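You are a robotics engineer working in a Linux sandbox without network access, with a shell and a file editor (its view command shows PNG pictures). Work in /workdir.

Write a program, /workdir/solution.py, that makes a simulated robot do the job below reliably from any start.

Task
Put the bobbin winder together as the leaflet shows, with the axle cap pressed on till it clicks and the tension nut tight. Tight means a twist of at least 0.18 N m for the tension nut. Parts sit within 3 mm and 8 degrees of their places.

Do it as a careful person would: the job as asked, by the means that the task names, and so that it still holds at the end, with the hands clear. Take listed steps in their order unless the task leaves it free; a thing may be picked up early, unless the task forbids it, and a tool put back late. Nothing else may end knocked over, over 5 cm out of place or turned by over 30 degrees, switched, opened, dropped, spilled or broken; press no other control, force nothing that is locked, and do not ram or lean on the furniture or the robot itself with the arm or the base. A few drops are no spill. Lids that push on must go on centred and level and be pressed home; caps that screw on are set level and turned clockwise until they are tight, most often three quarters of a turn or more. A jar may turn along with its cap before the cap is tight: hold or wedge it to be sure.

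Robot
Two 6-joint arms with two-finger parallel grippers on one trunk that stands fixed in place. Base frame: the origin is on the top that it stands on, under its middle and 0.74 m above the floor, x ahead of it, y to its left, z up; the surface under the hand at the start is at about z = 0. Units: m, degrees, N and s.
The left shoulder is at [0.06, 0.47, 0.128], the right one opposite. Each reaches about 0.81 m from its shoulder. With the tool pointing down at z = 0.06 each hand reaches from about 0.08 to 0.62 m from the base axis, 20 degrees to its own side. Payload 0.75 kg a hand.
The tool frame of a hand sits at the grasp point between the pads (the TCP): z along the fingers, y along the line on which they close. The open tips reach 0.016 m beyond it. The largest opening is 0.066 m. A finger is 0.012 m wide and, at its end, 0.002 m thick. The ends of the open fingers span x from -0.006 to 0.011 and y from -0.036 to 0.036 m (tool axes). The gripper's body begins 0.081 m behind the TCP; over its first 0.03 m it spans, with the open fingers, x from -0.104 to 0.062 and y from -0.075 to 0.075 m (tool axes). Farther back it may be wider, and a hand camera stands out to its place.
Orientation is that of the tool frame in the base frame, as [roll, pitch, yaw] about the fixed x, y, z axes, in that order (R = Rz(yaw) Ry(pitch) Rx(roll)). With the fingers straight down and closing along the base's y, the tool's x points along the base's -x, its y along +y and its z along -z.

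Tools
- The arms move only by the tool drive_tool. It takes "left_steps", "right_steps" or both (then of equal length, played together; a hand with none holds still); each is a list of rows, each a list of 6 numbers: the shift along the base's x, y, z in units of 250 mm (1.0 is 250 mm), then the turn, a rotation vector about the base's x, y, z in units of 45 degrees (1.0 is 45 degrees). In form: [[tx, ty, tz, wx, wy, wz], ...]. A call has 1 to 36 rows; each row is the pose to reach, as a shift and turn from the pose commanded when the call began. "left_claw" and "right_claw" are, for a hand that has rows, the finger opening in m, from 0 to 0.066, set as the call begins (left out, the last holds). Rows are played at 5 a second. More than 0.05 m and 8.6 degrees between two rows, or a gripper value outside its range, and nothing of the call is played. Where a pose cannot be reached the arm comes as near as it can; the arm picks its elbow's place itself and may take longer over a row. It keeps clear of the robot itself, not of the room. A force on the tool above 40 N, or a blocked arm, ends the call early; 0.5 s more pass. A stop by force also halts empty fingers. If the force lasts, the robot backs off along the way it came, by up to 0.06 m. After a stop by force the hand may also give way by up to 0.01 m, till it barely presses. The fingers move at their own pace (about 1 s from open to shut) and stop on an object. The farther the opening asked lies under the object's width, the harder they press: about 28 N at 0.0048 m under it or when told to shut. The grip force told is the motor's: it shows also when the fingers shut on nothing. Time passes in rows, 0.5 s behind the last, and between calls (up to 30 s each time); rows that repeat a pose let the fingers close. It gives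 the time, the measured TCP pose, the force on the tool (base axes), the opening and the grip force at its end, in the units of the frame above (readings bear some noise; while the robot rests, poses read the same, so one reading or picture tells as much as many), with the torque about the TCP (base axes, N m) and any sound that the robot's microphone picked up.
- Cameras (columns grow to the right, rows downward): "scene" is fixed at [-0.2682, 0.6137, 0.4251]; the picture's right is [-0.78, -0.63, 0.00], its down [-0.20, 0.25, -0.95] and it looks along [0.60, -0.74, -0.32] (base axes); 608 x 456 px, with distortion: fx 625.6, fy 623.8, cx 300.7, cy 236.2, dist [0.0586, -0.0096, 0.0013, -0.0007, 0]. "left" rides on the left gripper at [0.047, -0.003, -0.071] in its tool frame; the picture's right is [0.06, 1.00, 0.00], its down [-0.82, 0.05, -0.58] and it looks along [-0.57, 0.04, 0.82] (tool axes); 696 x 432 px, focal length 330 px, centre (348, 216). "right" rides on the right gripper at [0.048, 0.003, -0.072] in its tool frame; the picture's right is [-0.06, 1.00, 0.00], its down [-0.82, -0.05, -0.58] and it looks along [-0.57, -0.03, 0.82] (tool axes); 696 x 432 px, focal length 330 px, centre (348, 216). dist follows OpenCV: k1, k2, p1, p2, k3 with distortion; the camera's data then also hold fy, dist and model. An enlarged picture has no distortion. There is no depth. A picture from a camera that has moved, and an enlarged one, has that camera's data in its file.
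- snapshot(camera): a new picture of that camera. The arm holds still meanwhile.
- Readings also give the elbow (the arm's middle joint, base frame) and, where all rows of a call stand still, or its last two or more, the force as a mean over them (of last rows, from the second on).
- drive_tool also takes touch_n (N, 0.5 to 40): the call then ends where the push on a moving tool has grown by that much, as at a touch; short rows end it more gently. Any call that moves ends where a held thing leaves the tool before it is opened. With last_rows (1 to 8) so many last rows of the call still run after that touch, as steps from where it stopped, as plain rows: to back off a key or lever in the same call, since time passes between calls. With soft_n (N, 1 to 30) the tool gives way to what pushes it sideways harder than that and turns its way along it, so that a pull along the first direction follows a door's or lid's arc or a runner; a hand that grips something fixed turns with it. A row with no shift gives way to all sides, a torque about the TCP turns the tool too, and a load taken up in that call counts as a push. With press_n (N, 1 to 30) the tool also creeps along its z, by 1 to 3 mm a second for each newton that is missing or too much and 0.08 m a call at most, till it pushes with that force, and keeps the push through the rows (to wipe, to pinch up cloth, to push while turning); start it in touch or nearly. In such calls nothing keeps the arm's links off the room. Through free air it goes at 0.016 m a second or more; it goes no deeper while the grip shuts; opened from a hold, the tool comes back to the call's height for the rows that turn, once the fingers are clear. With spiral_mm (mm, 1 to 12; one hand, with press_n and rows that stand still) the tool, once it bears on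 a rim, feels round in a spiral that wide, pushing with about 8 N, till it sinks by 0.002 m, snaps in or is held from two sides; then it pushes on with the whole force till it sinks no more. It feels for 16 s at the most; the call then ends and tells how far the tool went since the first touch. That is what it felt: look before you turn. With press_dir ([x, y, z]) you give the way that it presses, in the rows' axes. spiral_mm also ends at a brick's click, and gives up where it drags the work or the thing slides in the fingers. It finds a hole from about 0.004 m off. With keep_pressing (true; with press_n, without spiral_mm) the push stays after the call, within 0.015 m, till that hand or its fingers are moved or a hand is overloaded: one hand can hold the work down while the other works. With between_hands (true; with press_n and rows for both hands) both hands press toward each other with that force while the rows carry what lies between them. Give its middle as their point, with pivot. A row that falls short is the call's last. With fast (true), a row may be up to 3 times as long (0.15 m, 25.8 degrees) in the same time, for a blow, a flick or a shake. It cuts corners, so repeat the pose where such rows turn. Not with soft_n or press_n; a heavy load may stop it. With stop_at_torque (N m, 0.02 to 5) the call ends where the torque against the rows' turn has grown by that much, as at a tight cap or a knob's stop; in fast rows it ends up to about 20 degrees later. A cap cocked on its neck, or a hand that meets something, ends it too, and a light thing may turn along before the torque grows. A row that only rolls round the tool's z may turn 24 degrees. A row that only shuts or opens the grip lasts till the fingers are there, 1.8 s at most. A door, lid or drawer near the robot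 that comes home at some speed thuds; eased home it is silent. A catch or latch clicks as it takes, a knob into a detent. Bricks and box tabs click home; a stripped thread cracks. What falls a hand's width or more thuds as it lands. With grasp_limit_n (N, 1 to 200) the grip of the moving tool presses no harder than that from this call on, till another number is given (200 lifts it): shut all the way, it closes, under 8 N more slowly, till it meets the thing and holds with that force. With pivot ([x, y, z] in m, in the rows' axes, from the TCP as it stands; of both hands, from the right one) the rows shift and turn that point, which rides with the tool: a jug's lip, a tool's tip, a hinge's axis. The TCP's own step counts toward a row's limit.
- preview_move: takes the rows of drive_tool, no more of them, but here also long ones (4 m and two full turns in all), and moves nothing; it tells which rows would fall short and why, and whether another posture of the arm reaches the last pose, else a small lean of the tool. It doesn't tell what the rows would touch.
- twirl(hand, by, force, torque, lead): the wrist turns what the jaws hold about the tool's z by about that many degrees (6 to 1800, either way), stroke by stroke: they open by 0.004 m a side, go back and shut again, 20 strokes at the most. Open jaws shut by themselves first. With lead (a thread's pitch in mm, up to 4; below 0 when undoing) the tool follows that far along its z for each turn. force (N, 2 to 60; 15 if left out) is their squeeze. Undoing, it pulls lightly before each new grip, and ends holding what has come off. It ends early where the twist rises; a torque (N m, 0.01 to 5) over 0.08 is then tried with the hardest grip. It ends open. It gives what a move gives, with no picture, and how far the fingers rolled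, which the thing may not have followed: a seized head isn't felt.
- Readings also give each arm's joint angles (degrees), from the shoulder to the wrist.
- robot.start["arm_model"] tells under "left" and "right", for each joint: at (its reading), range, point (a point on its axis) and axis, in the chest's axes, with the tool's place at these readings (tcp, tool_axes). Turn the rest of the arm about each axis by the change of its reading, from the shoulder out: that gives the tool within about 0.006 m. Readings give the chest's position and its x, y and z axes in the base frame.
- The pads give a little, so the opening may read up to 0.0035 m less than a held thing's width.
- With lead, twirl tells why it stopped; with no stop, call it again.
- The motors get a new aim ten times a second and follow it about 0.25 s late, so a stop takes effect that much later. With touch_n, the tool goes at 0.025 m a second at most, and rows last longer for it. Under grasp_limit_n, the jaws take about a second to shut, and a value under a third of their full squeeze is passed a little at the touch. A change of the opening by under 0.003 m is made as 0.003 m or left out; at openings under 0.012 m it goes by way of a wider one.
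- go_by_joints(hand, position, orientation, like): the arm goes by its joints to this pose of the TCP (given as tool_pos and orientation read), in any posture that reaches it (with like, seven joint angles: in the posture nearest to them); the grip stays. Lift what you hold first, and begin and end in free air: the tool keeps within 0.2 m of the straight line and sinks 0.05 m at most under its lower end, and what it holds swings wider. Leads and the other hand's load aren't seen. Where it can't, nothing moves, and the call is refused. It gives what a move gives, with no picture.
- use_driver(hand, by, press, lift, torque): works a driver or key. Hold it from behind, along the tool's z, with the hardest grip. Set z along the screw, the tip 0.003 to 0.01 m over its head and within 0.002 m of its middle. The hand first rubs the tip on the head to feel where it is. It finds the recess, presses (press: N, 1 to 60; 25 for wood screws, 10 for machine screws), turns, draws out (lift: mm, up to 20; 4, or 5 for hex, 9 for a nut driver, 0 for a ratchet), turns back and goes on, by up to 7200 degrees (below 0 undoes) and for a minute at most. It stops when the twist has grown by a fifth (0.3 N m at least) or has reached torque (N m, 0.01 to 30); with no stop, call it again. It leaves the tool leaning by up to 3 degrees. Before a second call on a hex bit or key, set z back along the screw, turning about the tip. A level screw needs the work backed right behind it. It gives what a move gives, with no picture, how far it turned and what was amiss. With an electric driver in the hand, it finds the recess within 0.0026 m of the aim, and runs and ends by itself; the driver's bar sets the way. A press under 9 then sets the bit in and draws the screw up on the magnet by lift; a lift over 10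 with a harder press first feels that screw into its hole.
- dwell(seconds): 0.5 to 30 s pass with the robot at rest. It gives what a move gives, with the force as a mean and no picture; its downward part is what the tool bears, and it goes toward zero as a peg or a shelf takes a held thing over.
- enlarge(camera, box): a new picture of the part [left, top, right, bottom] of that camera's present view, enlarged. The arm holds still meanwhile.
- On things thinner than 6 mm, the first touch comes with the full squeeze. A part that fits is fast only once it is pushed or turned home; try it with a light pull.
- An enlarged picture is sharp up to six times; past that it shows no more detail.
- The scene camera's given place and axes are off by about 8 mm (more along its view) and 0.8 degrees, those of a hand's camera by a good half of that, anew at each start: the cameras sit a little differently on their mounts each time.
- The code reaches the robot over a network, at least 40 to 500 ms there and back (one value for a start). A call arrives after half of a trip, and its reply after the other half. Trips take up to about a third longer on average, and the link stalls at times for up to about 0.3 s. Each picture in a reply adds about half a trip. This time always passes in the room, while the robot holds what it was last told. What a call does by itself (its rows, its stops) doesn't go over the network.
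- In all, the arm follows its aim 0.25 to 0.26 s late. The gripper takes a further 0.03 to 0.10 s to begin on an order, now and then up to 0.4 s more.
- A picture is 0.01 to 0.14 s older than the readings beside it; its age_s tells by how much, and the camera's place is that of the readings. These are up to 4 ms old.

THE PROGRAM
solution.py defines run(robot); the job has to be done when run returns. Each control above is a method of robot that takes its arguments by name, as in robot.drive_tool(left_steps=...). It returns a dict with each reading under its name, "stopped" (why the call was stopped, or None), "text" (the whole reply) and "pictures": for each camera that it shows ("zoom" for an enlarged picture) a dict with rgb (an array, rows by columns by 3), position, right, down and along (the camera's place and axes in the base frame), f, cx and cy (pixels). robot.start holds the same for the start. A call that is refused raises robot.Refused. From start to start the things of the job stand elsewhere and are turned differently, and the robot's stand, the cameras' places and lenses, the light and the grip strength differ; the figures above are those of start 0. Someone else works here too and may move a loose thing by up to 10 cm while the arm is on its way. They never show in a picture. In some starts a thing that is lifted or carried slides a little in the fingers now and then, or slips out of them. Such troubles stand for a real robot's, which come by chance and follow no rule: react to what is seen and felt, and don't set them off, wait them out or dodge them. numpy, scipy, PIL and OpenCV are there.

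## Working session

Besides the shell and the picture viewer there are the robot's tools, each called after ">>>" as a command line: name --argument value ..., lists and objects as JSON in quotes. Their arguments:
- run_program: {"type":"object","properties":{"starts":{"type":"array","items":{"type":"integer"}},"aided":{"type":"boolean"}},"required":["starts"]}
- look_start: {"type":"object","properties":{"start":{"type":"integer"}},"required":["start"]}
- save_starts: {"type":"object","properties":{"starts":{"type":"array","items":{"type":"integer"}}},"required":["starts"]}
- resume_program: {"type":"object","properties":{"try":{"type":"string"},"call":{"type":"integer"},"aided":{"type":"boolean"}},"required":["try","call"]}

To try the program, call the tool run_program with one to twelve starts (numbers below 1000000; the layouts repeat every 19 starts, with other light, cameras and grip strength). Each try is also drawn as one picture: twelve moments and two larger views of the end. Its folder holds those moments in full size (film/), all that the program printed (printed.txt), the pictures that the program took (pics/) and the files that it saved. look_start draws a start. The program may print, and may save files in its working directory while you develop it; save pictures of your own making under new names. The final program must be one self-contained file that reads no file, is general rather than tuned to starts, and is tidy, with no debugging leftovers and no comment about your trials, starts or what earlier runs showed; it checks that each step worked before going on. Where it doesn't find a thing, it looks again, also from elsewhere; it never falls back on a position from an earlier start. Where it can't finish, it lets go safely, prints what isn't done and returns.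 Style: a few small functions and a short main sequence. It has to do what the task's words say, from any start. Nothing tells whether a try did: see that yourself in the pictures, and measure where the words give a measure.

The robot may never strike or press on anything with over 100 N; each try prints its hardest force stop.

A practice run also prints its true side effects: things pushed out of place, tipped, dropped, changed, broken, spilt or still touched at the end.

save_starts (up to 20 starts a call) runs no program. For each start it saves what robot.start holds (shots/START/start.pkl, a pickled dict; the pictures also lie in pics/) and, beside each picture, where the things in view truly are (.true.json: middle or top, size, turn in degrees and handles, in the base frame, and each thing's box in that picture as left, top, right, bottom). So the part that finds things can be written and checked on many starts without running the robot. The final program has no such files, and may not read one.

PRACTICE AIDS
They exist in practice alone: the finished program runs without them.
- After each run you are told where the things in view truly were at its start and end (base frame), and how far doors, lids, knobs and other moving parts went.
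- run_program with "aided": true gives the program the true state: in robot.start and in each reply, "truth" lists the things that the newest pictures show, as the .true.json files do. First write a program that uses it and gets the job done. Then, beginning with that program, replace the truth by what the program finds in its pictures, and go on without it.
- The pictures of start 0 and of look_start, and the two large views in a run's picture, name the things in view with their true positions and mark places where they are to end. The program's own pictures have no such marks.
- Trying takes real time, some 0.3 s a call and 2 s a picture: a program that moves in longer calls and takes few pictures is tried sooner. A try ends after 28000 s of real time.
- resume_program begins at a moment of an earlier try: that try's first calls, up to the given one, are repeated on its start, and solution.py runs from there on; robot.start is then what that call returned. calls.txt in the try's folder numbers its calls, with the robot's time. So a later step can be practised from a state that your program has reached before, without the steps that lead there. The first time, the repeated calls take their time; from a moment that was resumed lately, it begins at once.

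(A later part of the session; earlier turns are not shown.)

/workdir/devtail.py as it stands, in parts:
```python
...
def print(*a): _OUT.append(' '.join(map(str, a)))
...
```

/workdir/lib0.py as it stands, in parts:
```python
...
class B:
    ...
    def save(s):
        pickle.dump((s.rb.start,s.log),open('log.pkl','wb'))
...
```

View /workdir/m042.png

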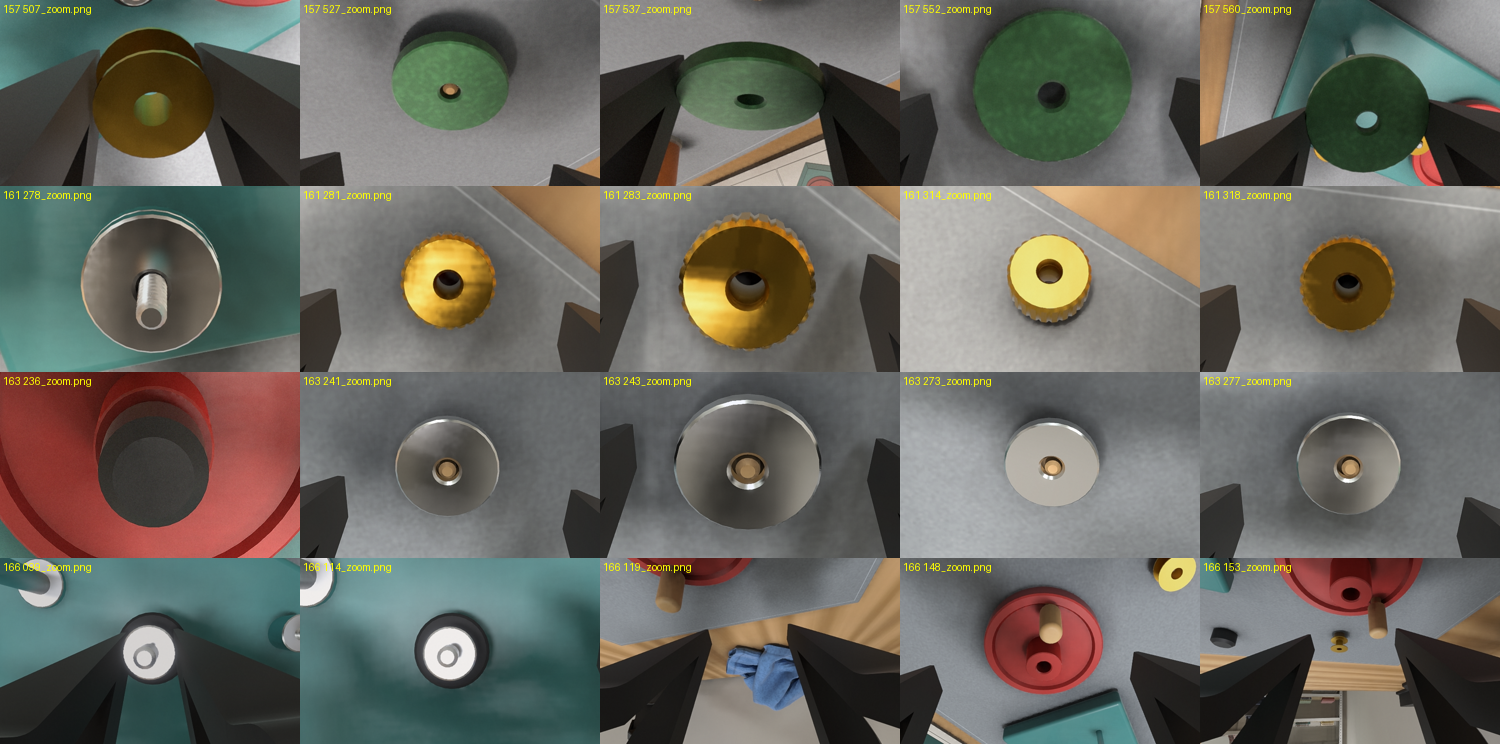

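>>> run_program --starts '[167,168,169,170,171,172,173,176,179,181,184,185]'

```text
start 167: the program ran to its end; ended at 888 s after 523 calls; force stops 0; side effects: none; picture: runs/043_start167/film.png
truly, at the start (base frame, m): winder base middle [0.258, 0.064, 0.042], turned 168.0 degrees; crank wheel middle [0.32, -0.171, 0.027], turned 11.0 degrees; tyred spindle middle [0.141, -0.088, 0.027], turned 145.0 degrees; brass bobbin middle [0.219, -0.148, 0.02], turned -89.0 degrees; tension disc middle [0.281, 0.273, 0.016], turned -89.0 degrees; tension disc middle [0.283, 0.203, 0.016], turned -89.0 degrees; spool felt middle [0.356, 0.275, 0.017], turned -89.0 degrees; thread spool middle [0.413, 0.049, 0.034], turned -24.0 degrees; axle cap middle [0.195, -0.255, 0.014], turned 159.0 degrees; tension nut middle [0.445, 0.299, 0.014], turned 172.0 degrees; bobbin winder board middle [0.286, 0.024, 0.009], turned -89.0 degrees; bobbin winder leaflet middle [0.581, -0.037, 0.133], turned -89.0 degrees; blue toddler t-shirt middle [0.339, -0.456, 0.032], its own corners (two of the hem, then the upper outer ends) [[0.418, -0.452, 0.001], [0.346, -0.46, 0.001], [0.29, -0.358, 0.001], [0.394, -0.533, 0.001]], the middle of its top edge [0.255, -0.433, 0.005], 20% lying open
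truly, at the end (base frame, m): winder base middle [0.258, 0.064, 0.042], turned 168.0 degrees; crank wheel middle [0.208, 0.074, 0.051], turned 174.0 degrees; tyred spindle middle [0.264, 0.062, 0.051], turned 89.0 degrees; brass bobbin middle [0.264, 0.062, 0.062], turned 173.0 degrees; tension disc middle [0.325, 0.083, 0.05], turned -172.0 degrees; spool felt middle [0.328, 0.017, 0.029], turned -146.0 degrees; thread spool middle [0.329, 0.017, 0.059], turned -39.0 degrees; axle cap middle [0.207, 0.074, 0.069], turned 62.0 degrees; tension nut middle [0.325, 0.083, 0.059], turned 128.0 degrees; blue toddler t-shirt middle [0.339, -0.456, 0.032], its own corners (two of the hem, then the upper outer ends) [[0.418, -0.452, 0.001], [0.346, -0.46, 0.001], [0.29, -0.358, 0.001], [0.394, -0.533, 0.001]], the middle of its top edge [0.255, -0.433, 0.005], 20% lying open; bobbin winder board middle [0.286, 0.023, 0.009], turned -89.0 degrees
the crank wheel is not where it was; trying again
The bobbin winder is put together.

start 168: the program ran to its end; ended at 923 s after 553 calls; force stops 0; side effects: none; picture: runs/043_start168/film.png
truly, at the start (base frame, m): winder base middle [0.284, -0.018, 0.042], turned 4.0 degrees; crank wheel middle [0.295, -0.21, 0.027], turned -177.0 degrees; tyred spindle middle [0.127, 0.024, 0.027], turned -47.0 degrees; brass bobbin middle [0.172, -0.192, 0.02], turned -90.0 degrees; tension disc middle [0.242, 0.228, 0.016], turned -90.0 degrees; tension disc middle [0.242, 0.158, 0.016], turned -90.0 degrees; spool felt middle [0.317, 0.228, 0.017], turned -90.0 degrees; thread spool middle [0.173, 0.155, 0.034], turned 108.0 degrees; axle cap middle [0.126, -0.287, 0.014], turned -155.0 degrees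; tension nut middle [0.385, 0.307, 0.008], turned -35.0 degrees; bobbin winder leaflet middle [0.522, -0.022, 0.133], turned -90.0 degrees; bobbin winder board middle [0.242, -0.022, 0.009], turned -90.0 degrees
truly, at the end (base frame, m): winder base middle [0.284, -0.019, 0.042], turned 5.0 degrees; crank wheel middle [0.335, -0.014, 0.051], turned 3.0 degrees; tyred spindle middle [0.278, -0.019, 0.051], turned 18.0 degrees; brass bobbin middle [0.278, -0.019, 0.062], turned -100.0 degrees; tension disc middle [0.224, -0.055, 0.05], turned -54.0 degrees; tension disc middle [0.225, -0.056, 0.046], turned -54.0 degrees; spool felt middle [0.203, 0.006, 0.029], turned -84.0 degrees; thread spool middle [0.204, 0.007, 0.059], turned 128.0 degrees; axle cap middle [0.336, -0.014, 0.07], turned 2.0 degrees; tension nut middle [0.225, -0.056, 0.059], turned 143.0 degrees; blue toddler t-shirt middle [0.289, -0.506, 0.032], its own corners (two of the hem, then the upper outer ends) [[0.368, -0.502, 0.001], [0.296, -0.51, 0.001], [0.24, -0.408, 0.001], [0.344, -0.583, 0.001]], the middle of its top edge [0.205, -0.483, 0.005], 20% lying open; bobbin winder board middle [0.242, -0.021, 0.009], turned -90.0 degrees; bobbin winder leaflet middle [0.522, -0.022, 0.133], turned -90.0 degrees
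The bobbin winder is put together.

start 169: the program ran to its end; ended at 961 s after 586 calls; force stops 0; side effects: none; picture: runs/043_start169/film.png
truly, at the start (base frame, m): winder base middle [0.292, -0.072, 0.042], turned -90.0 degrees; crank wheel middle [0.363, -0.245, 0.027], turned 94.0 degrees; tyred spindle middle [0.195, -0.085, 0.027], turned -158.0 degrees; brass bobbin middle [0.222, -0.242, 0.02], turned -90.0 degrees; tension disc middle [0.292, 0.178, 0.016], turned -90.0 degrees; tension disc middle [0.292, 0.108, 0.016], turned -90.0 degrees; spool felt middle [0.367, 0.178, 0.017], turned -90.0 degrees; thread spool middle [0.419, -0.048, 0.034], turned 59.0 degrees; axle cap middle [0.196, -0.042, 0.014], turned -9.0 degrees; tension nut middle [0.269, 0.225, 0.014], turned -98.0 degrees; bobbin winder board middle [0.292, -0.072, 0.009], turned -90.0 degrees; bobbin winder leaflet middle [0.579, -0.096, 0.133], turned -89.0 degrees
truly, at the end (base frame, m): winder base middle [0.291, -0.072, 0.042], turned -90.0 degrees; crank wheel middle [0.291, -0.124, 0.051], turned -91.0 degrees; tyred spindle middle [0.291, -0.066, 0.051], turned 167.0 degrees; brass bobbin middle [0.291, -0.065, 0.062], turned -86.0 degrees; tension disc middle [0.259, -0.009, 0.046], turned -164.0 degrees; tension disc middle [0.259, -0.01, 0.05], turned -156.0 degrees; spool felt middle [0.323, 0.006, 0.029], turned -179.0 degrees; thread spool middle [0.324, 0.006, 0.059], turned -12.0 degrees; axle cap middle [0.291, -0.124, 0.069], turned 97.0 degrees; tension nut middle [0.26, -0.01, 0.059], turned -90.0 degrees; blue toddler t-shirt middle [0.339, -0.556, 0.032], its own corners (two of the hem, then the upper outer ends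) [[0.418, -0.551, 0.001], [0.346, -0.56, 0.001], [0.29, -0.458, 0.001], [0.394, -0.633, 0.001]], the middle of its top edge [0.255, -0.533, 0.005], 20% lying open; bobbin winder board middle [0.292, -0.073, 0.009], turned -90.0 degrees; bobbin winder leaflet middle [0.579, -0.096, 0.133], turned -89.0 degrees
the left arm was stopped: stopped in row 5 (left hand): the held thing left the tool; the commanded pose is now the measured one; trying again
the left arm was stopped: stopped in row 6 (left hand): the held thing left the tool; the commanded pose is now the measured one; trying again
The bobbin winder is put together.

start 170: the program ran to its end; ended at 861 s after 481 calls; force stops 0; side effects: none; picture: runs/043_start170/film.png
truly, at the start (base frame, m): winder base middle [0.292, 0.028, 0.042], turned -90.0 degrees; crank wheel middle [0.364, -0.164, 0.027], turned 74.0 degrees; tyred spindle middle [0.236, -0.212, 0.027], turned 105.0 degrees; brass bobbin middle [0.222, -0.142, 0.02], turned -90.0 degrees; spool felt middle [0.367, 0.278, 0.017], turned -90.0 degrees; thread spool middle [0.417, 0.156, 0.034], turned 148.0 degrees; axle cap middle [0.109, -0.104, 0.008], turned 63.0 degrees; tension nut middle [0.14, 0.142, 0.014], turned 7.0 degrees; bobbin winder board middle [0.292, 0.028, 0.009], turned -90.0 degrees; bobbin winder leaflet middle [0.576, 0.034, 0.133], turned -89.0 degrees; blue toddler t-shirt middle [0.339, -0.456, 0.032], its own corners (two of the hem, then the upper outer ends) [[0.418, -0.452, 0.001], [0.346, -0.46, 0.001], [0.29, -0.358, 0.001], [0.394, -0.533, 0.001]], the middle of its top edge [0.255, -0.433, 0.005], 20% lying open
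truly, at the end (base frame, m): winder base middle [0.292, 0.028, 0.042], turned -90.0 degrees; crank wheel middle [0.292, -0.024, 0.051], turned -90.0 degrees; tyred spindle middle [0.292, 0.034, 0.051], turned -134.0 degrees; brass bobbin middle [0.292, 0.034, 0.062], turned 26.0 degrees; tension disc middle [0.259, 0.09, 0.05], turned -158.0 degrees; tension disc middle [0.26, 0.09, 0.046], turned -143.0 degrees; spool felt middle [0.324, 0.106, 0.029], turned -79.0 degrees; thread spool middle [0.324, 0.106, 0.059], turned 100.0 degrees; axle cap middle [0.292, -0.024, 0.07], turned -178.0 degrees; tension nut middle [0.26, 0.09, 0.059], turned -13.0 degrees; blue toddler t-shirt middle [0.339, -0.456, 0.032], its own corners (two of the hem, then the upper outer ends) [[0.418, -0.452, 0.001], [0.346, -0.46, 0.001], [0.29, -0.358, 0.001], [0.394, -0.533, 0.001]], the middle of its top edge [0.255, -0.433, 0.005], 20% lying open; bobbin winder board middle [0.292, 0.027, 0.009], turned -90.0 degrees
The bobbin winder is put together.

start 171: the program ran to its end; ended at 863 s after 570 calls; force stops 0; side effects: none; picture: runs/043_start171/film.png
truly, at the start (base frame, m): winder base middle [0.233, -0.012, 0.042], turned 132.0 degrees; crank wheel middle [0.364, -0.224, 0.027], turned -129.0 degrees; tyred spindle middle [0.268, -0.295, 0.027], turned 55.0 degrees; brass bobbin middle [0.219, -0.2, 0.02], turned -89.0 degrees; tension disc middle [0.28, 0.221, 0.016], turned -89.0 degrees; tension disc middle [0.281, 0.151, 0.016], turned -89.0 degrees; spool felt middle [0.355, 0.223, 0.017], turned -89.0 degrees; thread spool middle [0.401, 0.022, 0.034], turned -130.0 degrees; axle cap middle [0.129, -0.238, 0.014], turned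 19.0 degrees; tension nut middle [0.388, 0.303, 0.008], turned 83.0 degrees; bobbin winder board middle [0.285, -0.029, 0.009], turned -89.0 degrees; bobbin winder leaflet middle [0.578, -0.042, 0.133], turned -88.0 degrees; blue toddler t-shirt middle [0.339, -0.506, 0.032], its own corners (two of the hem, then the upper outer ends) [[0.418, -0.501, 0.001], [0.346, -0.51, 0.001], [0.29, -0.408, 0.001], [0.394, -0.583, 0.001]], the middle of its top edge [0.255, -0.483, 0.005], 20% lying open
truly, at the end (base frame, m): winder base middle [0.233, -0.012, 0.042], turned 132.0 degrees; crank wheel middle [0.198, 0.027, 0.051], turned 131.0 degrees; tyred spindle middle [0.236, -0.016, 0.051], turned 52.0 degrees; brass bobbin middle [0.236, -0.016, 0.062], turned 33.0 degrees; tension disc middle [0.297, -0.036, 0.05], turned 155.0 degrees; tension disc middle [0.298, -0.037, 0.046], turned 146.0 degrees; spool felt middle [0.261, -0.091, 0.029], turned 31.0 degrees; thread spool middle [0.26, -0.092, 0.059], turned -174.0 degrees; axle cap middle [0.198, 0.027, 0.069], turned -57.0 degrees; tension nut middle [0.298, -0.036, 0.059], turned -49.0 degrees; blue toddler t-shirt middle [0.339, -0.506, 0.032], its own corners (two of the hem, then the upper outer ends) [[0.418, -0.501, 0.001], [0.346, -0.51, 0.001], [0.29, -0.408, 0.001], [0.394, -0.583, 0.001]], the middle of its top edge [0.255, -0.483, 0.005], 20% lying open; bobbin winder board middle [0.285, -0.028, 0.009], turned -89.0 degrees
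The bobbin winder is put together.

start 172: the program ran to its end; ended at 771 s after 525 calls; force stops 0; side effects: none; picture: runs/043_start172/film.png
truly, at the start (base frame, m): winder base middle [0.242, -0.022, 0.042], turned -90.0 degrees; crank wheel middle [0.359, -0.246, 0.027], turned 90.0 degrees; tyred spindle middle [0.145, -0.077, 0.027], turned 100.0 degrees; brass bobbin middle [0.172, -0.192, 0.02], turned -90.0 degrees; tension disc middle [0.242, 0.228, 0.016], turned -90.0 degrees; tension disc middle [0.242, 0.158, 0.016], turned -90.0 degrees; spool felt middle [0.317, 0.228, 0.017], turned -90.0 degrees; thread spool middle [0.347, -0.081, 0.034], turned 79.0 degrees; axle cap middle [0.045, -0.09, 0.008], turned 33.0 degrees; tension nut middle [0.062, 0.077, 0.008], turned -168.0 degrees; bobbin winder leaflet middle [0.524, -0.022, 0.133], turned -89.0 degrees; bobbin winder board middle [0.242, -0.022, 0.009], turned -90.0 degrees; blue toddler t-shirt middle [0.289, -0.506, 0.032], its own corners (two of the hem, then the upper outer ends) [[0.368, -0.502, 0.001], [0.296, -0.51, 0.001], [0.24, -0.408, 0.001], [0.344, -0.583, 0.001]], the middle of its top edge [0.205, -0.483, 0.005], 20% lying open
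truly, at the end (base frame, m): winder base middle [0.242, -0.023, 0.042], turned -90.0 degrees; crank wheel middle [0.243, -0.074, 0.051], turned -87.0 degrees; tyred spindle middle [0.243, -0.017, 0.051], turned 100.0 degrees; brass bobbin middle [0.242, -0.017, 0.062], turned -95.0 degrees; tension disc middle [0.211, 0.039, 0.05], turned -89.0 degrees; tension disc middle [0.21, 0.039, 0.046], turned -91.0 degrees; spool felt middle [0.274, 0.055, 0.029], turned -178.0 degrees; thread spool middle [0.275, 0.056, 0.059], turned -38.0 degrees; axle cap middle [0.242, -0.075, 0.069], turned -37.0 degrees; tension nut middle [0.21, 0.039, 0.059], turned 176.0 degrees; blue toddler t-shirt middle [0.289, -0.506, 0.032], its own corners (two of the hem, then the upper outer ends) [[0.368, -0.502, 0.001], [0.296, -0.51, 0.001], [0.24, -0.408, 0.001], [0.344, -0.583, 0.001]], the middle of its top edge [0.205, -0.483, 0.005], 20% lying open; bobbin winder board middle [0.242, -0.022, 0.009], turned -90.0 degrees; bobbin winder leaflet middle [0.524, -0.022, 0.133], turned -89.0 degrees
The bobbin winder is put together.

start 173: the program ran to its end; ended at 976 s after 601 calls; force stops 0; side effects: none; picture: runs/043_start173/film.png
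truly, at the start (base frame, m): winder base middle [0.283, -0.104, 0.042], turned -179.0 degrees; crank wheel middle [0.287, -0.232, 0.027], turned -90.0 degrees; tyred spindle middle [0.136, -0.029, 0.027], turned 124.0 degrees; brass bobbin middle [0.172, -0.192, 0.02], turned -90.0 degrees; tension disc middle [0.242, 0.228, 0.016], turned -90.0 degrees; tension disc middle [0.242, 0.158, 0.016], turned -90.0 degrees; spool felt middle [0.317, 0.228, 0.017], turned -90.0 degrees; thread spool middle [0.329, 0.084, 0.034], turned 60.0 degrees; axle cap middle [0.107, -0.347, 0.008], turned 93.0 degrees; tension nut middle [0.112, 0.108, 0.014], turned -122.0 degrees; bobbin winder leaflet middle [0.523, 0.038, 0.133], turned -91.0 degrees; bobbin winder board middle [0.242, -0.022, 0.009], turned -90.0 degrees; blue toddler t-shirt middle [0.289, -0.506, 0.032], its own corners (two of the hem, then the upper outer ends) [[0.368, -0.502, 0.001], [0.296, -0.51, 0.001], [0.24, -0.408, 0.001], [0.344, -0.583, 0.001]], the middle of its top edge [0.205, -0.483, 0.005], 20% lying open
truly, at the end (base frame, m): winder base middle [0.283, -0.104, 0.042], turned -179.0 degrees; crank wheel middle [0.231, -0.104, 0.051], turned -175.0 degrees; tyred spindle middle [0.289, -0.104, 0.051], turned 67.0 degrees; brass bobbin middle [0.289, -0.103, 0.062], turned -115.0 degrees; tension disc middle [0.344, -0.072, 0.05], turned -66.0 degrees; tension disc middle [0.344, -0.071, 0.046], turned -67.0 degrees; spool felt middle [0.362, -0.135, 0.029], turned -30.0 degrees; thread spool middle [0.361, -0.135, 0.059], turned 57.0 degrees; axle cap middle [0.231, -0.104, 0.069], turned 65.0 degrees; tension nut middle [0.345, -0.071, 0.059], turned -57.0 degrees; blue toddler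 t-shirt middle [0.289, -0.506, 0.032], its own corners (two of the hem, then the upper outer ends) [[0.368, -0.502, 0.001], [0.296, -0.51, 0.001], [0.24, -0.408, 0.001], [0.344, -0.583, 0.001]], the middle of its top edge [0.205, -0.483, 0.005], 20% lying open; bobbin winder leaflet middle [0.523, 0.038, 0.133], turned -91.0 degrees; bobbin winder board middle [0.242, -0.021, 0.009], turned -90.0 degrees
the axle cap is not where it was; trying again
the spool felt lies badly in the fingers; trying again
The bobbin winder is put together.

start 176: the program ran to its end; ended at 820 s after 507 calls; force stops 0; side effects: none; picture: runs/043_start176/film.png
truly, at the start (base frame, m): winder base middle [0.297, -0.107, 0.042], turned 177.0 degrees; crank wheel middle [0.361, -0.259, 0.027], turned 8.0 degrees; tyred spindle middle [0.141, -0.158, 0.027], turned 177.0 degrees; brass bobbin middle [0.222, -0.242, 0.02], turned -90.0 degrees; tension disc middle [0.292, 0.178, 0.016], turned -90.0 degrees; tension disc middle [0.292, 0.108, 0.016], turned -90.0 degrees; spool felt middle [0.367, 0.178, 0.017], turned -90.0 degrees; thread spool middle [0.394, 0.01, 0.034], turned 177.0 degrees; axle cap middle [0.09, -0.223, 0.008], turned -30.0 degrees; tension nut middle [0.227, 0.263, 0.008], turned -161.0 degrees; bobbin winder board middle [0.292, -0.072, 0.009], turned -90.0 degrees; bobbin winder leaflet middle [0.578, -0.078, 0.133], turned -90.0 degrees
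truly, at the end (base frame, m): winder base middle [0.297, -0.106, 0.042], turned 176.0 degrees; crank wheel middle [0.245, -0.103, 0.051], turned 176.0 degrees; tyred spindle middle [0.304, -0.107, 0.051], turned 53.0 degrees; brass bobbin middle [0.304, -0.107, 0.062], turned -95.0 degrees; tension disc middle [0.361, -0.078, 0.046], turned 155.0 degrees; tension disc middle [0.361, -0.078, 0.05], turned 176.0 degrees; spool felt middle [0.373, -0.143, 0.029], turned -96.0 degrees; thread spool middle [0.374, -0.143, 0.059], turned -160.0 degrees; axle cap middle [0.245, -0.103, 0.069], turned -4.0 degrees; tension nut middle [0.361, -0.078, 0.059], turned 24.0 degrees; blue toddler t-shirt middle [0.339, -0.556, 0.032], its own corners (two of the hem, then the upper outer ends) [[0.418, -0.551, 0.001], [0.346, -0.56, 0.001], [0.29, -0.458, 0.001], [0.394, -0.633, 0.001]], the middle of its top edge [0.255, -0.533, 0.005], 20% lying open; bobbin winder board middle [0.292, -0.071, 0.009], turned -90.0 degrees; bobbin winder leaflet middle [0.578, -0.078, 0.133], turned -90.0 degrees; binding roll middle [0.212, 0.725, 0.019], turned -90.0 degrees
The bobbin winder is put together.

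start 179: the program ran to its end; ended at 903 s after 587 calls; force stops 0; side effects: none; picture: runs/043_start179/film.png
truly, at the start (base frame, m): winder base middle [0.213, 0.019, 0.042], turned 180.0 degrees; crank wheel middle [0.341, -0.159, 0.027], turned -89.0 degrees; tyred spindle middle [0.089, -0.266, 0.027], turned 151.0 degrees; brass bobbin middle [0.172, -0.143, 0.02], turned -88.0 degrees; tension disc middle [0.227, 0.279, 0.016], turned -88.0 degrees; tension disc middle [0.23, 0.209, 0.016], turned -88.0 degrees; spool felt middle [0.302, 0.282, 0.017], turned -88.0 degrees; thread spool middle [0.184, 0.157, 0.034], turned -75.0 degrees; axle cap middle [0.086, -0.201, 0.014], turned -171.0 degrees; tension nut middle [0.399, 0.274, 0.011], turned -22.0 degrees; bobbin winder leaflet middle [0.522, 0.028, 0.133], turned -90.0 degrees; bobbin winder board middle [0.236, 0.029, 0.009], turned -88.0 degrees; blue toddler t-shirt middle [0.289, -0.456, 0.032], its own corners (two of the hem, then the upper outer ends) [[0.368, -0.452, 0.001], [0.296, -0.46, 0.001], [0.24, -0.358, 0.001], [0.344, -0.533, 0.001]], the middle of its top edge [0.205, -0.433, 0.005], 20% lying open
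truly, at the end (base frame, m): winder base middle [0.213, 0.019, 0.042], turned -180.0 degrees; crank wheel middle [0.161, 0.019, 0.051], turned -180.0 degrees; tyred spindle middle [0.219, 0.019, 0.051], turned 83.0 degrees; brass bobbin middle [0.22, 0.019, 0.062], turned -85.0 degrees; tension disc middle [0.275, 0.052, 0.05], turned -167.0 degrees; spool felt middle [0.291, -0.013, 0.029], turned -115.0 degrees; thread spool middle [0.291, -0.012, 0.059], turned -90.0 degrees; axle cap middle [0.161, 0.019, 0.069], turned -167.0 degrees; tension nut middle [0.275, 0.051, 0.059], turned -4.0 degrees; blue toddler t-shirt middle [0.289, -0.456, 0.032], its own corners (two of the hem, then the upper outer ends) [[0.368, -0.452, 0.001], [0.296, -0.46, 0.001], [0.24, -0.358, 0.001], [0.344, -0.533, 0.001]], the middle of its top edge [0.205, -0.433, 0.005], 20% lying open; bobbin winder board middle [0.236, 0.029, 0.009], turned -88.0 degrees; bobbin winder leaflet middle [0.522, 0.028, 0.133], turned -90.0 degrees
the right arm was stopped: stopped in row 5 (right hand): the held thing left the tool; the commanded pose is now the measured one; trying again
The bobbin winder is put together.

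start 181: the program ran to its end; ended at 1008 s after 665 calls; force stops 0; side effects: none; picture: runs/043_start181/film.png
truly, at the start (base frame, m): winder base middle [0.205, 0.015, 0.042], turned -24.0 degrees; crank wheel middle [0.33, -0.166, 0.027], turned -90.0 degrees; tyred spindle middle [0.158, -0.306, 0.027], turned 177.0 degrees; brass bobbin middle [0.172, -0.192, 0.02], turned -90.0 degrees; tension disc middle [0.242, 0.228, 0.016], turned -90.0 degrees; tension disc middle [0.242, 0.158, 0.016], turned -90.0 degrees; spool felt middle [0.317, 0.228, 0.017], turned -90.0 degrees; thread spool middle [0.383, 0.031, 0.034], turned 10.0 degrees; axle cap middle [0.082, -0.215, 0.014], turned -168.0 degrees; tension nut middle [0.183, 0.316, 0.008], turned 147.0 degrees; bobbin winder leaflet middle [0.53, -0.002, 0.133], turned -88.0 degrees; bobbin winder board middle [0.242, -0.022, 0.009], turned -90.0 degrees; blue toddler t-shirt middle [0.289, -0.506, 0.032], its own corners (two of the hem, then the upper outer ends) [[0.368, -0.502, 0.001], [0.296, -0.51, 0.001], [0.24, -0.408, 0.001], [0.344, -0.583, 0.001]], the middle of its top edge [0.205, -0.483, 0.005], 20% lying open
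truly, at the end (base frame, m): winder base middle [0.205, 0.015, 0.042], turned -26.0 degrees; crank wheel middle [0.251, -0.008, 0.051], turned -25.0 degrees; tyred spindle middle [0.2, 0.018, 0.051], turned 166.0 degrees; brass bobbin middle [0.199, 0.018, 0.062], turned -152.0 degrees; tension disc middle [0.135, 0.013, 0.05], turned 47.0 degrees; tension disc middle [0.135, 0.013, 0.046], turned -143.0 degrees; spool felt middle [0.149, 0.078, 0.029], turned -23.0 degrees; thread spool middle [0.149, 0.078, 0.059], turned 135.0 degrees; axle cap middle [0.251, -0.008, 0.069], turned 32.0 degrees; tension nut middle [0.135, 0.014, 0.059], turned -121.0 degrees; blue toddler t-shirt middle [0.289, -0.506, 0.032], its own corners (two of the hem, then the upper outer ends) [[0.368, -0.502, 0.001], [0.296, -0.51, 0.001], [0.24, -0.408, 0.001], [0.344, -0.583, 0.001]], the middle of its top edge [0.205, -0.483, 0.005], 20% lying open; bobbin winder board middle [0.243, -0.025, 0.009], turned -90.0 degrees
The bobbin winder is put together.

start 184: the program ran to its end; ended at 755 s after 513 calls; force stops 0; side effects: none; picture: runs/043_start184/film.png
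truly, at the start (base frame, m): winder base middle [0.232, -0.002, 0.042], turned 179.0 degrees; crank wheel middle [0.362, -0.236, 0.027], turned 143.0 degrees; tyred spindle middle [0.146, -0.187, 0.027], turned -166.0 degrees; brass bobbin middle [0.222, -0.192, 0.02], turned -90.0 degrees; tension disc middle [0.292, 0.228, 0.016], turned -90.0 degrees; tension disc middle [0.292, 0.158, 0.016], turned -90.0 degrees; spool felt middle [0.367, 0.228, 0.017], turned -90.0 degrees; thread spool middle [0.399, 0.047, 0.034], turned -63.0 degrees; axle cap middle [0.041, -0.154, 0.008], turned 153.0 degrees; tension nut middle [0.213, 0.099, 0.014], turned -1.0 degrees; bobbin winder board middle [0.292, -0.022, 0.009], turned -90.0 degrees; bobbin winder leaflet middle [0.58, -0.01, 0.133], turned -89.0 degrees; blue toddler t-shirt middle [0.339, -0.506, 0.032], its own corners (two of the hem, then the upper outer ends) [[0.418, -0.501, 0.001], [0.346, -0.51, 0.001], [0.29, -0.408, 0.001], [0.394, -0.583, 0.001]], the middle of its top edge [0.255, -0.483, 0.005], 20% lying open
truly, at the end (base frame, m): winder base middle [0.232, -0.002, 0.042], turned 180.0 degrees; crank wheel middle [0.18, -0.002, 0.051], turned 180.0 degrees; tyred spindle middle [0.238, -0.002, 0.051], turned -140.0 degrees; brass bobbin middle [0.237, -0.002, 0.062], turned -83.0 degrees; tension disc middle [0.294, 0.03, 0.05], turned 167.0 degrees; tension disc middle [0.294, 0.029, 0.046], turned 179.0 degrees; spool felt middle [0.31, -0.034, 0.029], turned -118.0 degrees; thread spool middle [0.309, -0.035, 0.059], turned -115.0 degrees; axle cap middle [0.18, -0.002, 0.069], turned -175.0 degrees; tension nut middle [0.294, 0.03, 0.059], turned -100.0 degrees; blue toddler t-shirt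 middle [0.339, -0.506, 0.032], its own corners (two of the hem, then the upper outer ends) [[0.418, -0.501, 0.001], [0.346, -0.51, 0.001], [0.29, -0.408, 0.001], [0.394, -0.583, 0.001]], the middle of its top edge [0.255, -0.483, 0.005], 20% lying open; bobbin winder board middle [0.292, -0.023, 0.009], turned -90.0 degrees
The bobbin winder is put together.

start 185: the program ran to its end; ended at 1094 s after 757 calls; force stops 0; side effects: none; picture: runs/043_start185/film.png
truly, at the start (base frame, m): winder base middle [0.415, 0.042, 0.042], turned 83.0 degrees; crank wheel middle [0.412, -0.183, 0.027], turned -131.0 degrees; tyred spindle middle [0.161, -0.105, 0.021], turned 116.0 degrees; brass bobbin middle [0.272, -0.142, 0.02], turned -90.0 degrees; tension disc middle [0.342, 0.278, 0.016], turned -90.0 degrees; tension disc middle [0.342, 0.208, 0.016], turned -90.0 degrees; spool felt middle [0.417, 0.278, 0.017], turned -90.0 degrees; thread spool middle [0.298, 0.135, 0.034], turned -21.0 degrees; axle cap middle [0.25, -0.016, 0.014], turned -143.0 degrees; tension nut middle [0.243, 0.097, 0.014], turned -53.0 degrees; bobbin winder board middle [0.342, 0.028, 0.009], turned -90.0 degrees; bobbin winder leaflet middle [0.622, 0.028, 0.133], turned -90.0 degrees; blue toddler t-shirt middle [0.389, -0.456, 0.032], its own corners (two of the hem, then the upper outer ends) [[0.468, -0.451, 0.001], [0.396, -0.46, 0.001], [0.34, -0.358, 0.001], [0.444, -0.533, 0.001]], the middle of its top edge [0.305, -0.433, 0.005], 20% lying open
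truly, at the end (base frame, m): winder base middle [0.415, 0.041, 0.042], turned 82.0 degrees; crank wheel middle [0.422, 0.093, 0.051], turned 82.0 degrees; tyred spindle middle [0.414, 0.035, 0.051], turned -71.0 degrees; brass bobbin middle [0.414, 0.036, 0.062], turned -59.0 degrees; tension disc middle [0.437, -0.024, 0.046], turned 130.0 degrees; tension disc middle [0.437, -0.024, 0.05], turned -52.0 degrees; spool felt middle [0.372, -0.031, 0.029], turned 99.0 degrees; thread spool middle [0.371, -0.031, 0.059], turned 133.0 degrees; axle cap middle [0.422, 0.093, 0.069], turned -166.0 degrees; tension nut middle [0.437, -0.025, 0.059], turned -161.0 degrees; blue toddler t-shirt middle [0.389, -0.456, 0.032], its own corners (two of the hem, then the upper outer ends) [[0.468, -0.451, 0.001], [0.396, -0.46, 0.001], [0.34, -0.358, 0.001], [0.444, -0.533, 0.001]], the middle of its top edge [0.305, -0.433, 0.005], 20% lying open; bobbin winder board middle [0.343, 0.029, 0.009], turned -90.0 degrees
the crank wheel is not where it was; trying again
the bobbin does not go onto its pin; trying again
The bobbin winder is put together.
```

```bash
cd /workdir
python3 - <<'E'
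import glob,os,json
from PIL import Image, ImageDraw
fs=sorted(glob.glob('runs/043_start185/pics/*.png'),key=lambda f:int(os.path.basename(f).split('_')[0]))
print([os.path.basename(f)[:-4] for f in fs[-60:]])
sel=fs[-56:-16]
W,H=200,124
im=Image.new('RGB',(W*8,H*5))
for i,f in enumerate(sel):
    p=Image.open(f).resize((W,H)); ImageDraw.Draw(p).text((3,3),os.path.basename(f)[:-4],fill='yellow'); im.paste(p,(W*(i%8),H*(i//8)))
im.save('m185.png')
for s in (167,179):
    fs=sorted(glob.glob(f'runs/043_start{s}/pics/*.png'),key=lambda f:int(os.path.basename(f).split('_')[0]))
    print(s,[os.path.basename(f)[:-4] for f in fs[-50:]])
E
```

```text
['345_zoom', '358_zoom', '363_zoom', '365_zoom', '371_zoom', '373_right', '374_zoom', '376_zoom', '378_zoom', '387_zoom', '390_right', '391_zoom', '574_zoom', '577_zoom', '579_zoom', '584_zoom', '586_right', '587_zoom', '588_zoom', '590_zoom', '599_zoom', '607_zoom', '613_zoom', '622_zoom', '626_zoom', '634_zoom', '643_zoom', '652_zoom', '661_zoom', '666_zoom', '675_zoom', '680_zoom', '685_zoom', '695_zoom', '706_zoom', '711_zoom', '713_zoom', '717_zoom', '720_left', '721_zoom', '723_zoom', '725_zoom', '738_zoom', '742_zoom', '744_zoom', '749_zoom', '752_left', '753_zoom', '755_zoom', '757_zoom', '761_zoom', '774_zoom', '781_zoom', '783_zoom', '788_zoom', '791_left', '792_zoom', '794_zoom', '796_zoom', '809_zoom']
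167 ['238_zoom', '240_left', '241_zoom', '242_zoom', '245_zoom', '258_zoom', '262_zoom', '264_zoom', '269_zoom', '271_left', '272_zoom', '273_zoom', '275_zoom', '285_zoom', '288_zoom', '290_zoom', '295_zoom', '297_left', '298_zoom', '299_zoom', '302_zoom', '315_zoom', '319_left', '320_zoom', '477_zoom', '482_zoom', '484_zoom', '488_zoom', '491_right', '492_zoom', '494_zoom', '496_zoom', '500_zoom', '513_zoom', '517_zoom', '519_zoom', '524_zoom', '526_left', '527_zoom', '529_zoom', '531_zoom', '541_zoom', '547_zoom', '549_zoom', '558_zoom', '560_left', '561_zoom', '563_zoom', '565_zoom', '572_zoom']
179 ['268_zoom', '270_zoom', '279_zoom', '285_zoom', '287_zoom', '294_zoom', '297_left', '298_zoom', '299_zoom', '301_zoom', '311_zoom', '314_zoom', '316_zoom', '321_zoom', '332_zoom', '336_zoom', '338_zoom', '342_zoom', '345_right', '346_zoom', '348_zoom', '350_zoom', '363_zoom', '368_left', '369_zoom', '539_zoom', '544_zoom', '546_zoom', '553_zoom', '555_right', '556_zoom', '557_zoom', '559_zoom', '572_zoom', '576_zoom', '578_zoom', '588_zoom', '590_left', '591_zoom', '593_zoom', '595_zoom', '606_zoom', '612_zoom', '614_zoom', '622_zoom', '625_left', '626_zoom', '628_zoom', '630_zoom', '639_zoom']
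```

View /workdir/m185.png

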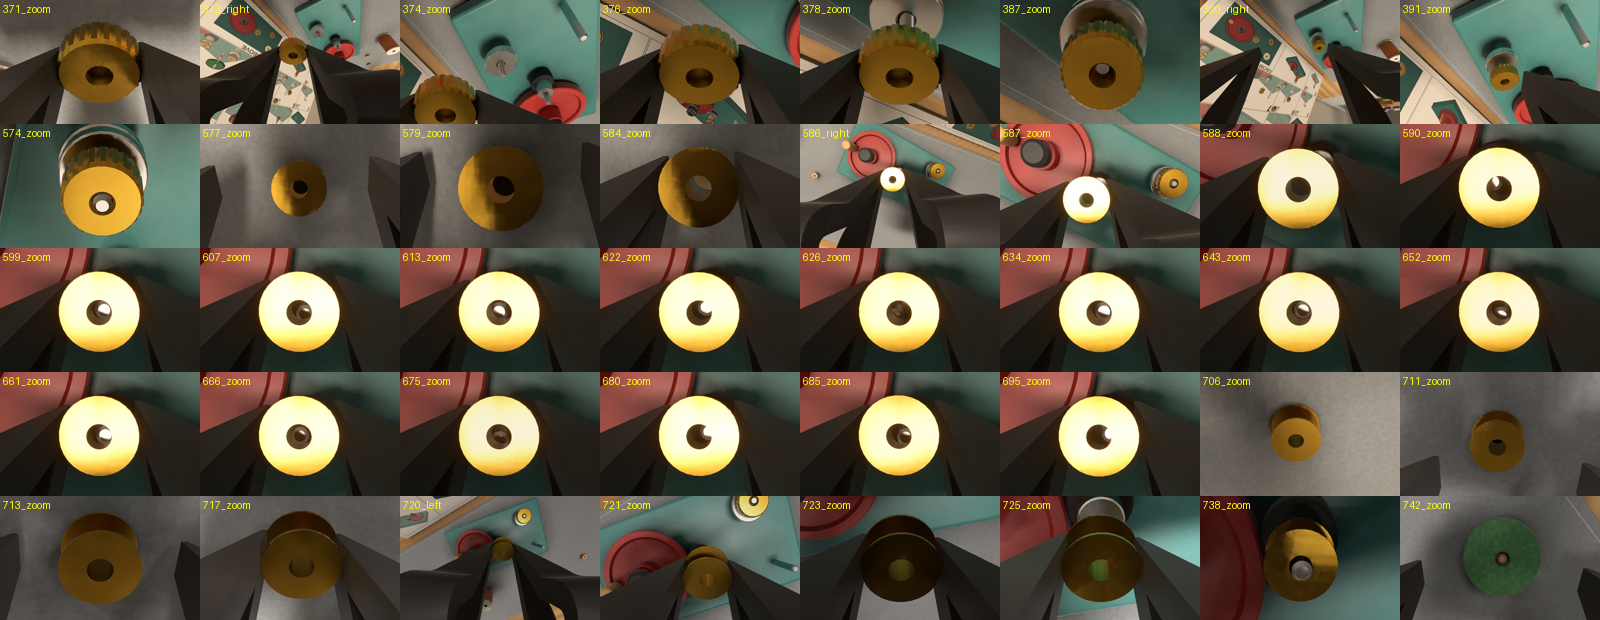

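```bash
cd /workdir && python3 - <<'E'
from PIL import Image, ImageDraw
fs=['runs/043_start167/pics/285_zoom.png','runs/043_start167/pics/477_zoom.png','runs/043_start179/pics/311_zoom.png','runs/043_start179/pics/539_zoom.png']
W,H=522,324
im=Image.new('RGB',(W*2,H*2))
for i,f in enumerate(fs):
    p=Image.open(f).resize((W,H)); ImageDraw.Draw(p).text((3,3),f,fill='yellow'); im.paste(p,(W*(i%2),H*(i//2)))
im.save('mdisc.png')
E
cmp solution.py solution_042.py && cmp solution.py runs/043_start185/solution.py && echo same; grep -nE "dbg|open\(|pickle|truth|import " solution.py; grep -n "#" solution.py | grep -v -- "-----" | cut -c1-150; grep -l "left the tool" runs/04[23]_*/printed.txt; grep -h . runs/04[23]_*/printed.txt | sort | uniq -c
```

```text
same
7:from collections import namedtuple
8:from contextlib import suppress
9:from dataclasses import dataclass, replace
10:from functools import cached_property, lru_cache, partial
11:from itertools import chain, cycle, groupby, islice, product
13:import cv2
14:import numpy as np
15:from scipy.ndimage import binary_erosion, gaussian_filter1d, maximum_filter
16:from scipy.optimize import least_squares
17:from scipy.spatial.transform import Rotation
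151:# The winder base's frame is in the middle of its plate's top, x toward the axle.
197:# A finger in the tool frame, y counted from its inner face: what it covers in a picture, and its
198:# edges there (from, to, the way out, samples).
275:# An outline is an array with one row for each sample of an edge: its point, its tangent, the way
276:# out of the shape and what to look for there.
589:PLAY = np.radians([0.22, 0.62, 0.4, 0.12, 0.08, 0.28])  # how far each joint trails its aim
591:SWING = np.radians([-20, 76.3])  # the first joint's room between the wall and the trunk
592:LEAST_BEND = np.radians(10)  # a straighter wrist flips round
593:LONGEST_REACH = 0.588  # from shoulder to wrist
594:ELBOW_ROOM = 0.03  # how far an elbow may swing out beyond its shoulder, toward the wall
653:        self.load = self.held = None  # the part in the fingers, and its pose in the tool frame
655:        self.mishaps = []  # the poses in which a step has failed
656:        self.lookout_sides = cycle((0.2, 0.11, 0.29))  # how far to its side it goes to look round, by turns
830:CRUISE = 0.125  # the height of the fingertips, or of what they carry, on the way
831:ROBOT = [(0, 0, 0.05, 0, 0.08), (0, 0, 0.028, 0, 0.6),  # the trunk, and the feet and turrets of the arms
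833:LEAFLET_GAP, LEAFLET_SLOPE, LEAFLET_SIDE = 0.015, 0.3, 0.32  # it stands behind the board and leans away
881:        self.offered = set()  # the parts that have been brought over their pins
882:        self.searched = {part: [] for part in PARTS}  # the spots where each part has been looked for
969:WIDE, AJAR = 0.02, 0.01  # how much wider than a part the fingers open to take it, and to leave it or where it is tight
970:ROUND_NUT = NUT.width + 0.012  # the opening with which they turn back round the nut
1156:LOOKOUTS = ((0.34, 30), (0.26, 25), (0.32, -5), (0.26, -15))  # x and lean of a hand that looks down from high up
1157:Sighting = namedtuple("Sighting", "arm joints base spread")  # the base's pose in the camera's frame
1255:SEAT_DOUBT = 2.3 * MM  # how far the measured height of a part on its pin may be off
1464:STIFF, TIGHT, MARGIN = 0.13, 0.18, 0.07  # N m; the margin is for the unsteady friction of the wrist
1465:PROBE = 8 * MM  # how far under a pin's tip a part is sent to feel whether it has gone on
1663:TRIES = 10  # for each part
runs/042_start161/printed.txt
runs/042_start163/printed.txt
runs/043_start169/printed.txt
runs/043_start179/printed.txt
     24 The bobbin winder is put together.
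      1 the axle cap is not where it was; trying again
      1 the bobbin does not go onto its pin; trying again
      3 the crank wheel is not where it was; trying again
      1 the left arm was stopped: stopped in row 5 (left hand): the held thing left the tool; the commanded pose is now the measured one; trying again
      3 the left arm was stopped: stopped in row 6 (left hand): the held thing left the tool; the commanded pose is now the measured one; trying again
      1 the right arm was stopped: stopped in row 5 (right hand): the held thing left the tool; the commanded pose is now the measured one; trying again
      2 the spool felt lies badly in the fingers; trying again
```

View /workdir/mdisc.png

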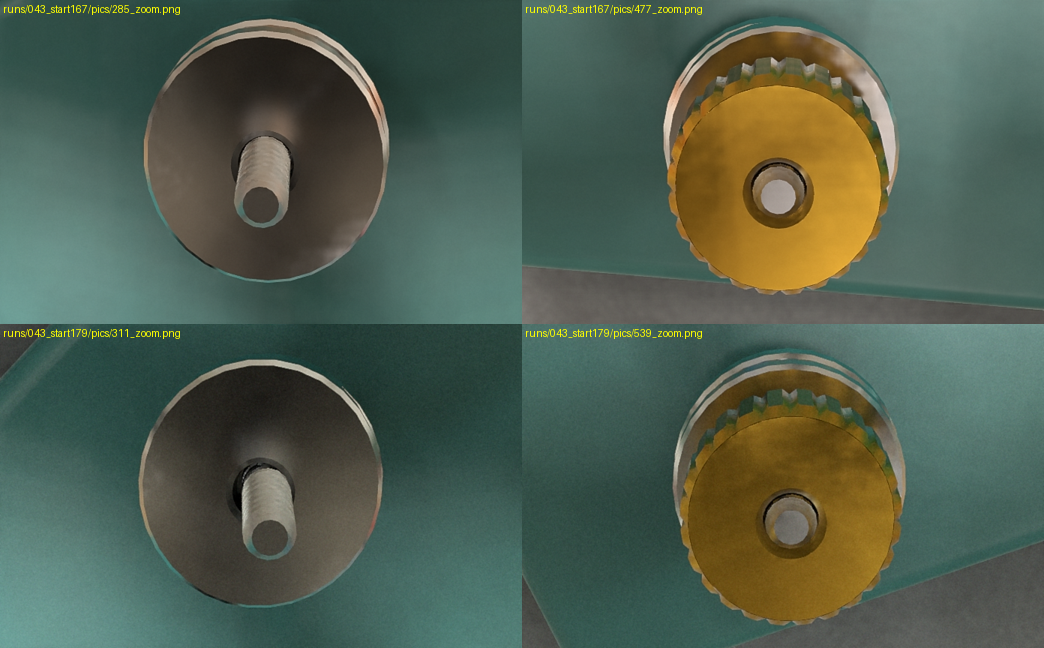

